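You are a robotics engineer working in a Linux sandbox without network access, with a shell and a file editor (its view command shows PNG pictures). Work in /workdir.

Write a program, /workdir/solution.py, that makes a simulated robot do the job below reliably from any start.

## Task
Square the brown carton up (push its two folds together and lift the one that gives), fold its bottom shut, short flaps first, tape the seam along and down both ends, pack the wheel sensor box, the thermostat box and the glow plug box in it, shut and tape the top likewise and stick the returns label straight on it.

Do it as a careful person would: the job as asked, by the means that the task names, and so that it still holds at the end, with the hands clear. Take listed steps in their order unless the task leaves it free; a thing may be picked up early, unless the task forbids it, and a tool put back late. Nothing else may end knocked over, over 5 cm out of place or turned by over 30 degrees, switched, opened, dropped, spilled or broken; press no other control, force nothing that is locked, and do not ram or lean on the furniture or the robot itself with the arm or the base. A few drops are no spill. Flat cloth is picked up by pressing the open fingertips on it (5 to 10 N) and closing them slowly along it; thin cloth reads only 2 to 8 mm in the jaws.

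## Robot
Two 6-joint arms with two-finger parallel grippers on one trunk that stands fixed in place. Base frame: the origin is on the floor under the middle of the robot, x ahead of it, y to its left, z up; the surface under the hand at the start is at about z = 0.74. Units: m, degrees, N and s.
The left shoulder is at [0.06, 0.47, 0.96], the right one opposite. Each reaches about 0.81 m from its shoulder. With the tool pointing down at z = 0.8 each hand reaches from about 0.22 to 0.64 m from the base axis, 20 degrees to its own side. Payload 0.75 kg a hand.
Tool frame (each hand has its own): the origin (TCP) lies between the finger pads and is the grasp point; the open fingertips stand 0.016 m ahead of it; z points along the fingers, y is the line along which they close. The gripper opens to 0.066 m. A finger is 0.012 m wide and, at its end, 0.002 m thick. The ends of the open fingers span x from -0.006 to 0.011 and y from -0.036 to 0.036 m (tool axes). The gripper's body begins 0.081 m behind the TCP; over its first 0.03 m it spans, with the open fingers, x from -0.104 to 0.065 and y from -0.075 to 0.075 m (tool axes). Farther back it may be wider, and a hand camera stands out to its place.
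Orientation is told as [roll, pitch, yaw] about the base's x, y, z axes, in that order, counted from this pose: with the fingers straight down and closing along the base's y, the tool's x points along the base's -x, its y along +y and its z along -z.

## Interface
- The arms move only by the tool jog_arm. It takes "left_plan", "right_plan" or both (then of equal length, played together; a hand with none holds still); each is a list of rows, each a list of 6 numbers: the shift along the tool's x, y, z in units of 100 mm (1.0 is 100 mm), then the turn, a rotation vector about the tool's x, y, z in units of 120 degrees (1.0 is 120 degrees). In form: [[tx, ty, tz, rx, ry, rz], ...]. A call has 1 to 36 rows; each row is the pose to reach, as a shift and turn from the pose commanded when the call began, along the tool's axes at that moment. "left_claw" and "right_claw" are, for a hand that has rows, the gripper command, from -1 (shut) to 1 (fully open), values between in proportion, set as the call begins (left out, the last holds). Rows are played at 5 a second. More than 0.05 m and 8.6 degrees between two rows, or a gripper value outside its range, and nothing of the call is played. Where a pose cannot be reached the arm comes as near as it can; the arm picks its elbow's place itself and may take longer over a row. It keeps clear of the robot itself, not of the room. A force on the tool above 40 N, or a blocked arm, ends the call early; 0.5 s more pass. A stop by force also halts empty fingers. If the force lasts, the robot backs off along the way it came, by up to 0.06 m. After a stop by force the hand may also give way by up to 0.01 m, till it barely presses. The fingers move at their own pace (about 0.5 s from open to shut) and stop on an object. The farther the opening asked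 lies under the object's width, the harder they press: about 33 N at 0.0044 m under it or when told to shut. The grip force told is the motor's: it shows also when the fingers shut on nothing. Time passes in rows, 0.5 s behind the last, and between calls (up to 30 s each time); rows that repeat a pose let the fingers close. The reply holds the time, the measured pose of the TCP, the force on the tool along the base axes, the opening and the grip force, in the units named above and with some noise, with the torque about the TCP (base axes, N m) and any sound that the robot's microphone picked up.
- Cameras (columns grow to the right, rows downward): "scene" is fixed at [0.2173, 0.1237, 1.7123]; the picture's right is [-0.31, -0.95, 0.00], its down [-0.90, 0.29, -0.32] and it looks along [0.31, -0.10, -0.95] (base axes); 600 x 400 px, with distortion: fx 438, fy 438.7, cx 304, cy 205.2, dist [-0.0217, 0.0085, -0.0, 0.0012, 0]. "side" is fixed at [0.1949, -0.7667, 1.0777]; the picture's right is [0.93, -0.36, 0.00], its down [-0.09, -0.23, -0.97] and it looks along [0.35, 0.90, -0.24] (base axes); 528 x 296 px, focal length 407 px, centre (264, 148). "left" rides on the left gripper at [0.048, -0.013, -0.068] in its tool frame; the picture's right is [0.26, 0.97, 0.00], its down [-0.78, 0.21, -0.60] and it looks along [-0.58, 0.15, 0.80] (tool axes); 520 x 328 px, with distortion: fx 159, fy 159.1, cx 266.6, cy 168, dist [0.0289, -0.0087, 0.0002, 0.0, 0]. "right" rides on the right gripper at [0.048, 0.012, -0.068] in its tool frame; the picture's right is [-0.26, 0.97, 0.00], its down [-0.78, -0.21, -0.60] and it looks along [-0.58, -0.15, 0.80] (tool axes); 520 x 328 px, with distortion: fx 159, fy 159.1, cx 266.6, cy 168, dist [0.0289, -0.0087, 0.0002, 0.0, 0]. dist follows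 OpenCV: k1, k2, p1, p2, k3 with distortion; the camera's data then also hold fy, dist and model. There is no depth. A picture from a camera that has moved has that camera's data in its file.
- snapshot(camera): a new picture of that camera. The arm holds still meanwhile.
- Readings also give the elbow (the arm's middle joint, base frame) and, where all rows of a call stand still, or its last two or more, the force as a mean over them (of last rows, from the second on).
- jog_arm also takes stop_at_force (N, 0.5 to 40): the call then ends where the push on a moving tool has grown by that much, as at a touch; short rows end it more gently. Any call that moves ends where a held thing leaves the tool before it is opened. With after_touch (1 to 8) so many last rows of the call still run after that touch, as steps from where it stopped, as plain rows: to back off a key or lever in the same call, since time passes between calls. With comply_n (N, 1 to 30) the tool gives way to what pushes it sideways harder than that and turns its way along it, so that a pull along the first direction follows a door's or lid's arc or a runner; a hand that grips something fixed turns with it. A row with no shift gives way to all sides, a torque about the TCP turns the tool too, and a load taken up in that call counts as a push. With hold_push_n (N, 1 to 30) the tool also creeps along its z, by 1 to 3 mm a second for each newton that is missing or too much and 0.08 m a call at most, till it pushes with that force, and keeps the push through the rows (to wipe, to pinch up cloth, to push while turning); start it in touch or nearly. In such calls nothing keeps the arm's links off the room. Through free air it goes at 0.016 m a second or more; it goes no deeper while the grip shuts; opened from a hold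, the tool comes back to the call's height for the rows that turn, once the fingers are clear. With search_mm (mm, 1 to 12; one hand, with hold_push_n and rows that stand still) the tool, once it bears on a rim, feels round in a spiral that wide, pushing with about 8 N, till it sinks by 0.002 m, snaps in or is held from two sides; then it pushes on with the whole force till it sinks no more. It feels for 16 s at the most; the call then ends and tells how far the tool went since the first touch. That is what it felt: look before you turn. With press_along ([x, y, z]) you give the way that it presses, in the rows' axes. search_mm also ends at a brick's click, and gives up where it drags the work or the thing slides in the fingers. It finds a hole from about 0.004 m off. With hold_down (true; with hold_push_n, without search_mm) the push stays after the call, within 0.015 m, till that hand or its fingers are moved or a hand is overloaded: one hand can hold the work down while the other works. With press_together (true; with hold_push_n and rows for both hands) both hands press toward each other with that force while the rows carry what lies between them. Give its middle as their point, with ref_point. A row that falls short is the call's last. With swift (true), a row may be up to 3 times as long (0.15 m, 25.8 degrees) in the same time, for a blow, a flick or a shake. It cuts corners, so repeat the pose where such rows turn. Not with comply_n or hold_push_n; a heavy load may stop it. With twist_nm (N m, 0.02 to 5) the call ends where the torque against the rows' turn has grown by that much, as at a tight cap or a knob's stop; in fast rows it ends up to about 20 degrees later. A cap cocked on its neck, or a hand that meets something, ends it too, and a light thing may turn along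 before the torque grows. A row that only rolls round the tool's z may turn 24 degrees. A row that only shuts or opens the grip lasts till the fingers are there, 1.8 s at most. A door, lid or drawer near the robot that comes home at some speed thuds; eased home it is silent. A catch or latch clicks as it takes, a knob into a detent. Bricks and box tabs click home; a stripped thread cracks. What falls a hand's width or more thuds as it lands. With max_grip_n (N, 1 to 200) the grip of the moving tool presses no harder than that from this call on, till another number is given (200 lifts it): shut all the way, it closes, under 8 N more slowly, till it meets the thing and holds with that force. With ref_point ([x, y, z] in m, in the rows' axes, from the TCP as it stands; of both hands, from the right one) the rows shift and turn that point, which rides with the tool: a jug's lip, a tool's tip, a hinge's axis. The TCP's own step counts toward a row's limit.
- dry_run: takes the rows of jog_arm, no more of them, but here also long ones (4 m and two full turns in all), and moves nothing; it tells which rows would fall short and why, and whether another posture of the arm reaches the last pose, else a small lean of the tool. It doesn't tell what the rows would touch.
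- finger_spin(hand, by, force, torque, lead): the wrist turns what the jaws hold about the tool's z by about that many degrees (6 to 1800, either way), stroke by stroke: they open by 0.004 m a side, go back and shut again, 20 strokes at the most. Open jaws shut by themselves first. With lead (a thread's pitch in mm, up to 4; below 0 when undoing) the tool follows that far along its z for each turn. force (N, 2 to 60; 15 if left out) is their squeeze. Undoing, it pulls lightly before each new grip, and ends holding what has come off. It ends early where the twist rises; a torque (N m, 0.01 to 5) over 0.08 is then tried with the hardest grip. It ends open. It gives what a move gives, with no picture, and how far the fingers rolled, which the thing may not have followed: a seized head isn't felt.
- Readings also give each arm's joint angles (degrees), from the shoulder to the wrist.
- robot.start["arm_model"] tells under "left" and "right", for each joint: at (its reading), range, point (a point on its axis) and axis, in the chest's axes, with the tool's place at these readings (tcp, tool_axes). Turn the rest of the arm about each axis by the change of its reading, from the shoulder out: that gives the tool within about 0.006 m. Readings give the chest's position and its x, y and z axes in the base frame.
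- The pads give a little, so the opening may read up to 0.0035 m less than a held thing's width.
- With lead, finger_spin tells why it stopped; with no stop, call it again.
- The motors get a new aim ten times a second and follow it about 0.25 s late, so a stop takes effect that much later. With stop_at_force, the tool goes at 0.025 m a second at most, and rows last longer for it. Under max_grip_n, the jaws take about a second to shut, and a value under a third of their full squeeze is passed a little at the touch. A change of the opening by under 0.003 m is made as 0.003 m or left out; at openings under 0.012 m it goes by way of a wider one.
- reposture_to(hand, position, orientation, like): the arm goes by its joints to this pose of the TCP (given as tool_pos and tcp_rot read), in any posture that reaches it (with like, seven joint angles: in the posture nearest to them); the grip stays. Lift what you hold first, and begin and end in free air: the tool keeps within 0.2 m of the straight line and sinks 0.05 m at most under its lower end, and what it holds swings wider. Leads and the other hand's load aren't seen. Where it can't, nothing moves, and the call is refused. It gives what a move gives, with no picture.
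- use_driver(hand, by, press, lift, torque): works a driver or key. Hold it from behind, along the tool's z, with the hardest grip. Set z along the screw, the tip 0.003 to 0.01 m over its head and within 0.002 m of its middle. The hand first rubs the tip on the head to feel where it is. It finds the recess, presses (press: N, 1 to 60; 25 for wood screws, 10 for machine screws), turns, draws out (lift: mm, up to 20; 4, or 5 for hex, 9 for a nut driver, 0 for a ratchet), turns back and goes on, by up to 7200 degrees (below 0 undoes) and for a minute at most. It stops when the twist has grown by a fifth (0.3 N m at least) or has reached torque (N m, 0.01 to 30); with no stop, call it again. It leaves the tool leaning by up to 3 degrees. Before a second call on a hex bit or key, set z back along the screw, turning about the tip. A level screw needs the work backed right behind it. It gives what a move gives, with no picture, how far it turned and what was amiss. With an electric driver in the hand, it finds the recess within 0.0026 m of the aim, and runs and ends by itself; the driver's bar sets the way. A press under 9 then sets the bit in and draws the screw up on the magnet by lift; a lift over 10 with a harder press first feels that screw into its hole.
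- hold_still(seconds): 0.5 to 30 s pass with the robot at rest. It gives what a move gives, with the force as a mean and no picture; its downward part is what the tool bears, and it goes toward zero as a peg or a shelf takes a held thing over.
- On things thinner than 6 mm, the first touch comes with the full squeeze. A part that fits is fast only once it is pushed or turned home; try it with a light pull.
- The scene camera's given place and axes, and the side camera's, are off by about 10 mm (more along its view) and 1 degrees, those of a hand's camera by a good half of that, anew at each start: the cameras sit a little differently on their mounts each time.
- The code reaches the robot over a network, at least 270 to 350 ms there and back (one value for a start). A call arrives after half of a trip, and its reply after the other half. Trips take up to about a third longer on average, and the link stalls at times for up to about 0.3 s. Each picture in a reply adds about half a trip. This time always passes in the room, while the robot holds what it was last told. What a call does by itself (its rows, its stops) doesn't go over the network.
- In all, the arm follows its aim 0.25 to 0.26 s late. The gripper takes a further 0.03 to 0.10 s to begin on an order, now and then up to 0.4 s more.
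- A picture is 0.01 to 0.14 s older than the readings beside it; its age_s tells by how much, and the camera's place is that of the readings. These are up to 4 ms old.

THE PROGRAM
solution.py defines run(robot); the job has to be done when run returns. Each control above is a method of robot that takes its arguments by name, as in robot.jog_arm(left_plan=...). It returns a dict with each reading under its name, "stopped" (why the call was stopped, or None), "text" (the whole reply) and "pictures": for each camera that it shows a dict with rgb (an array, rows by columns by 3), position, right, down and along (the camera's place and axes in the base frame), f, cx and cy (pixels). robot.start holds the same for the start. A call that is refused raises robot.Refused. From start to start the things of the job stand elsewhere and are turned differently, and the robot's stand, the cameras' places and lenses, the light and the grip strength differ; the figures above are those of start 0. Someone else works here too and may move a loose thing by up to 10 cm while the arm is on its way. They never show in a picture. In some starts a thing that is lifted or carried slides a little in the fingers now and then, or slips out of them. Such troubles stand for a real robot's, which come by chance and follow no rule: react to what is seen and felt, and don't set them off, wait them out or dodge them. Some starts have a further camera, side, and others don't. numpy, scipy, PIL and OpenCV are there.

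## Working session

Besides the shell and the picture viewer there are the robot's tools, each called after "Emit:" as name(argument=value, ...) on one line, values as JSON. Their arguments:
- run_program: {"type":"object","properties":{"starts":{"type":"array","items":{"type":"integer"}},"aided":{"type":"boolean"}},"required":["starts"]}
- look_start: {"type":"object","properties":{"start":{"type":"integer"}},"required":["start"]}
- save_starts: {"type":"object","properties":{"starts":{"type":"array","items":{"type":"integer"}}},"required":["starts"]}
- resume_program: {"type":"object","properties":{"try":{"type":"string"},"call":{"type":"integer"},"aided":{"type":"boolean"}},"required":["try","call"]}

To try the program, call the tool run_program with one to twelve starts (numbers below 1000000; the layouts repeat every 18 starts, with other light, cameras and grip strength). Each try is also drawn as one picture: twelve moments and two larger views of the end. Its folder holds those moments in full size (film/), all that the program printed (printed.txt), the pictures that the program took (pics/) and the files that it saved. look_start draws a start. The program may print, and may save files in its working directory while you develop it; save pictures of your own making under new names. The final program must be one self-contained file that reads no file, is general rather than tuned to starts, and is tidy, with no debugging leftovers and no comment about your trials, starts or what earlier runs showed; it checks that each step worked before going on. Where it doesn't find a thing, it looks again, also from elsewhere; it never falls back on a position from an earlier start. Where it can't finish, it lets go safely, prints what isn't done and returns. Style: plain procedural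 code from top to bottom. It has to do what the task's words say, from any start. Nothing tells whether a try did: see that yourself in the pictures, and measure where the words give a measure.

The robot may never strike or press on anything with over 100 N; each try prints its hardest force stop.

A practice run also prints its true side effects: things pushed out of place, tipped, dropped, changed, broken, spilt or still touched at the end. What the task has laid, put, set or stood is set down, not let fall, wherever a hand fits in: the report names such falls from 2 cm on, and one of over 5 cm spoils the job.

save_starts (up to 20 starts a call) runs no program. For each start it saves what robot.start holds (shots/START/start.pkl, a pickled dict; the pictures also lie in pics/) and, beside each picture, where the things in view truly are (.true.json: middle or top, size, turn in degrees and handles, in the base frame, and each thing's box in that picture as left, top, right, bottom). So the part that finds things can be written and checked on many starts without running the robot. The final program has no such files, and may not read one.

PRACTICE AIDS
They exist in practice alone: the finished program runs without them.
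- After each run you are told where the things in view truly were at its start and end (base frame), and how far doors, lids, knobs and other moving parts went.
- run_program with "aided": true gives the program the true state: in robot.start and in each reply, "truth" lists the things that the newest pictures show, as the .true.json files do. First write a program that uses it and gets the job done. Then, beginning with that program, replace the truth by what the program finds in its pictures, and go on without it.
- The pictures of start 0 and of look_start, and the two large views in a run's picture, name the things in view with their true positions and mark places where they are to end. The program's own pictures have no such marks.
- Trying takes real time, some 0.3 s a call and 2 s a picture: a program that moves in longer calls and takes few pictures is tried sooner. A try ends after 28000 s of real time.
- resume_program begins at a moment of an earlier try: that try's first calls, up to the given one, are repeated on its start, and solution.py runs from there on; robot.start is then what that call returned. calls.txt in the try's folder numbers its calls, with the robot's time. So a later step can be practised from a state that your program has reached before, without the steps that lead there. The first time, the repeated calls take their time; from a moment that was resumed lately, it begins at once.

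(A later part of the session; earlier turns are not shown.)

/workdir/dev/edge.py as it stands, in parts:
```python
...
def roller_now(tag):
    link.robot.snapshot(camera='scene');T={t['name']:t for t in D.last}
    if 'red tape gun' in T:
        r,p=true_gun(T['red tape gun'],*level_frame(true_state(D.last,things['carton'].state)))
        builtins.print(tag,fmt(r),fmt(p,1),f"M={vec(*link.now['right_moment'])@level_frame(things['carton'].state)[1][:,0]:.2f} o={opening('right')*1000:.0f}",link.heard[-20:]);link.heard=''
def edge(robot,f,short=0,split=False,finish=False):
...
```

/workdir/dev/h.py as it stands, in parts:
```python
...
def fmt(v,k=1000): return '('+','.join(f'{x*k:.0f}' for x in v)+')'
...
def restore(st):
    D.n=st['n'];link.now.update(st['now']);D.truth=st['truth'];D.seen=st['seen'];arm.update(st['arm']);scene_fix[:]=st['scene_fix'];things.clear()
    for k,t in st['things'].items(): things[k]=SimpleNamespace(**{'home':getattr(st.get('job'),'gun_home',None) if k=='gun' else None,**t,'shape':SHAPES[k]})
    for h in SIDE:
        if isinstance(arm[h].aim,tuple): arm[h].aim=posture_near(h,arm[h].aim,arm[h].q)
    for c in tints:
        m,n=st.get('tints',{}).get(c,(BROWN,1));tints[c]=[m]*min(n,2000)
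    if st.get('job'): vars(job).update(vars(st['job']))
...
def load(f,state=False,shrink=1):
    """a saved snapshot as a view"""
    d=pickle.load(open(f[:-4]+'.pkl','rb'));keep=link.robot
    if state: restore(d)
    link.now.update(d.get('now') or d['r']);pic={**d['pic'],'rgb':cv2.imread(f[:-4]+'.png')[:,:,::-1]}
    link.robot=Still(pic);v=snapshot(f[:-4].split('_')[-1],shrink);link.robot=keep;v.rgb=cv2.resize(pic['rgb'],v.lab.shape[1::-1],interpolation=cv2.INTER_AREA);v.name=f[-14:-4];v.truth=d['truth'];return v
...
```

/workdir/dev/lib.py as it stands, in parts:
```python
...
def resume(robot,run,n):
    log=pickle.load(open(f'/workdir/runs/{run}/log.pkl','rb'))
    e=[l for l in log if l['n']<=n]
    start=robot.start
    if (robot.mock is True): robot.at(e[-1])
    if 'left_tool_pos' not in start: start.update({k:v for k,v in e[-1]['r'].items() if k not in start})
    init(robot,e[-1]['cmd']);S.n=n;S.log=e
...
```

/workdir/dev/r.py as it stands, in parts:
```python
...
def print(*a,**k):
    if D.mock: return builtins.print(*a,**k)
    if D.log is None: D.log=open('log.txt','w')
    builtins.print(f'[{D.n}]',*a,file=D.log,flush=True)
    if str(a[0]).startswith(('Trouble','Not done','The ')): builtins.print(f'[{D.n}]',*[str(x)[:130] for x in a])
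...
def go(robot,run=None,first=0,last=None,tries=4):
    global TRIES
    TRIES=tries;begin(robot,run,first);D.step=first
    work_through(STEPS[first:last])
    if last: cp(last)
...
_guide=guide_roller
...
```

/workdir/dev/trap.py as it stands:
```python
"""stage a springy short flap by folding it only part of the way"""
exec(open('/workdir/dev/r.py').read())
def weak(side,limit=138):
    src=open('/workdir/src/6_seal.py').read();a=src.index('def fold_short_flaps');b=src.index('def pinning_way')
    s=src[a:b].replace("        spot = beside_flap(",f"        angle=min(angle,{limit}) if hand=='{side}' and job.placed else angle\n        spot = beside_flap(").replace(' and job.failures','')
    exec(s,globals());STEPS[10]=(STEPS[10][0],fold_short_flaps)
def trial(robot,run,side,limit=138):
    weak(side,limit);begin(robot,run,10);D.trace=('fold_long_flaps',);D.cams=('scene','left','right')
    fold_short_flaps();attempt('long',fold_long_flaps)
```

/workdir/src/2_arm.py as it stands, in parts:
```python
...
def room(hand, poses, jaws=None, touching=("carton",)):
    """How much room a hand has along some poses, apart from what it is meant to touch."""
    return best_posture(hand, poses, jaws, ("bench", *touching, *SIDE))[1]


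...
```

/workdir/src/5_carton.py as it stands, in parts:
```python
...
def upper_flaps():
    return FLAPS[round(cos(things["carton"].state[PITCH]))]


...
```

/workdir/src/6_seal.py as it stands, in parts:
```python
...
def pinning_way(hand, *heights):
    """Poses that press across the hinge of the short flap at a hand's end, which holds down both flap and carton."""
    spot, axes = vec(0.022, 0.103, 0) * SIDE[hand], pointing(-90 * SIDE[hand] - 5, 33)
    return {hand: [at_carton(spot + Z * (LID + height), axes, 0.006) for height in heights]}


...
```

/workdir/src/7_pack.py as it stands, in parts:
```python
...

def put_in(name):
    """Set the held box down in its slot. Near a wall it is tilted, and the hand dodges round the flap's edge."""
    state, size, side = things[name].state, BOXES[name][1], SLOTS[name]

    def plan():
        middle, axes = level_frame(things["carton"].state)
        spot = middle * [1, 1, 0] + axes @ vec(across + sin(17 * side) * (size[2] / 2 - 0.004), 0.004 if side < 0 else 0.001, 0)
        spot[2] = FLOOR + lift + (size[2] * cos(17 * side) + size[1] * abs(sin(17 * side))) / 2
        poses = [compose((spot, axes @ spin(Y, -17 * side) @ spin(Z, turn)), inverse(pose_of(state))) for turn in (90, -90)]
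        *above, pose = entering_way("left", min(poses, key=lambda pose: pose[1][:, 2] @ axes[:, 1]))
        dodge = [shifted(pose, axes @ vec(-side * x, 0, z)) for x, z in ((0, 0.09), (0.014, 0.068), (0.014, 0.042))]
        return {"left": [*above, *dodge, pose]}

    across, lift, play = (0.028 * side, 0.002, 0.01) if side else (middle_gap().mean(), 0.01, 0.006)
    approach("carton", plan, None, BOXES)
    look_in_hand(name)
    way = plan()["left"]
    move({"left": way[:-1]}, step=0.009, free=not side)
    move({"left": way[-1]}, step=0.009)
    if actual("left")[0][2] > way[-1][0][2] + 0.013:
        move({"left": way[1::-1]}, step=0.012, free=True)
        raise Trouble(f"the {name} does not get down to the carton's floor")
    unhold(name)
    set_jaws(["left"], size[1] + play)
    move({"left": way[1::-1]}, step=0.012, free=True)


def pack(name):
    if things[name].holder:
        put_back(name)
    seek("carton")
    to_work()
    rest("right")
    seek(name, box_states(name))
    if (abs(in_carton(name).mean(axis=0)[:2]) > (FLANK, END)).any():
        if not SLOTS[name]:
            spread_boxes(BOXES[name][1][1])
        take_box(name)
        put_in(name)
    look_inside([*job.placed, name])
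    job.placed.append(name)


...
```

```bash
cd /workdir; cut -c1-200 runs/178_start609/log.txt | grep -v "^\[...\]   \. .*swing" | tail -34
```

```text
[409]      true  true (423,-53,792) 0 360 39 88 90/90/?/? 93/112/-1/-1 ltip=(345,54,921) rtip=(475,-135,840)
[413]      true  true (423,-53,792) 0 360 39 88 90/90/?/? 93/112/-1/-1 ltip=(471,73,961) rtip=(475,-135,840)
[415] look carton sl 0.75 (430,-47,792) 0 360 40 88 90/90/90/90 88/88/1/-1 | true (423,-53,792) 0 360 39 88 90/90/?/? 93/112/-1/-1 2s
[416]   . fold_long_flaps:89>fold:77 lF=(3,-2,8) o=0.0
[419]      true  true (423,-53,792) 0 360 40 88 ?/90/?/? 93/112/-1/90 ltip=(412,15,852) rtip=(475,-135,840)
[420]   . fold_long_flaps:91 lF=(-2,2,14) o=0.0
[423]      true  true (423,-53,792) 0 360 40 88 ?/90/?/? 93/112/-1/90 ltip=(388,38,853) rtip=(475,-134,840)
[424]   . fold_long_flaps:92 rF=(-1,1,-3) o=0.0
[427]      true  true (423,-53,792) 0 360 40 88 ?/90/?/? 93/91/-1/90 ltip=(388,37,853) rtip=(471,-139,893)
[428]   . fold_long_flaps:93>fold:76>set_jaws:370 rF=(-1,1,-5) o=0.0
[431]      true  true (423,-53,792) 0 360 40 88 ?/?/?/? 93/91/-1/90 ltip=(388,37,853) rtip=(471,-139,893)
[435]      true  true (423,-53,792) 0 360 40 88 ?/?/?/? 93/91/-1/90 ltip=(388,37,853) rtip=(355,37,1010)
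[439]      true  true (423,-53,792) 0 360 40 88 ?/?/?/? 93/91/-1/90 ltip=(388,37,853) rtip=(392,-3,988)
[443]      true  true (423,-53,792) 0 360 40 88 ?/?/?/? 93/91/-1/90 ltip=(388,37,853) rtip=(300,-65,955)
[445] look carton sr 0.79 (430,-48,792) 0 360 41 89 90/90/90/90 88/88/90/-2 | true (423,-53,792) 0 360 40 88 ?/?/?/? 93/91/-1/90 2s
[446]   . fold_long_flaps:93>fold:77 rF=(3,2,9) o=0.0
[449]      true  true (423,-53,792) 0 360 40 88 ?/?/?/? 93/91/74/90 ltip=(388,37,853) rtip=(351,-22,861)
[450]   . fold_long_flaps:95 rF=(0,-0,11) o=0.0
[453]      true  true (423,-53,792) 0 360 40 88 ?/?/?/? 93/91/90/90 ltip=(388,37,853) rtip=(351,-21,849)
[454]   . fold_long_flaps:96 lF=(1,1,-5) o=0.0
[457]      true  true (423,-53,792) 0 360 40 88 90/?/?/? 93/90/90/53 ltip=(386,43,908) rtip=(351,-21,849)
[458]   . fold_long_flaps:97>fold:76>set_jaws:370 lF=(1,0,-4) o=47.6
[461]      true  true (423,-53,792) 0 360 40 88 90/?/?/? 93/90/90/53 ltip=(386,44,909) rtip=(351,-21,849)
[465]      true  true (423,-53,792) 0 360 40 88 90/?/?/? 93/90/90/53 ltip=(420,31,944) rtip=(351,-21,849)
[469]      true  true (423,-53,792) 0 360 40 88 90/?/?/? 93/90/90/53 ltip=(410,67,897) rtip=(351,-21,849)
[473]      true  true (423,-53,792) 0 360 40 88 90/?/?/? 93/90/90/53 ltip=(451,58,960) rtip=(351,-21,849)
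[475] look carton sl 0.69 (430,-47,792) 0 360 40 87 90/90/90/90 88/88/90/90 | true (423,-53,792) 0 360 40 88 90/?/?/? 93/90/90/53 2s
[476]   . fold_long_flaps:97>fold:77 lF=(-1,1,9) o=47.6
[479]      true  true (423,-53,792) 0 360 40 88 ?/?/?/? 93/90/90/90 ltip=(391,1,851) rtip=(351,-21,849)
[480]   . fold_long_flaps:99 lF=(-2,5,14) o=47.6
[483]      true  true (423,-53,792) 0 360 40 88 ?/?/?/? 93/90/90/90 ltip=(392,-0,851) rtip=(351,-21,849)
[484]   . fold_long_flaps:100 rF=(4,7,-4) o=0.0
[487]      true  true (423,-53,792) 0 360 40 88 ?/?/90/? 93/90/90/90 ltip=(392,-1,851) rtip=(294,-68,921)
[490] look carton slr 0.77 (429,-47,792) 0 360 40 88 90/90/90/90 90/90/90/90 | true (423,-53,792) 0 360 40 88 ?/?/90/? 93/90/90/90 2s
```

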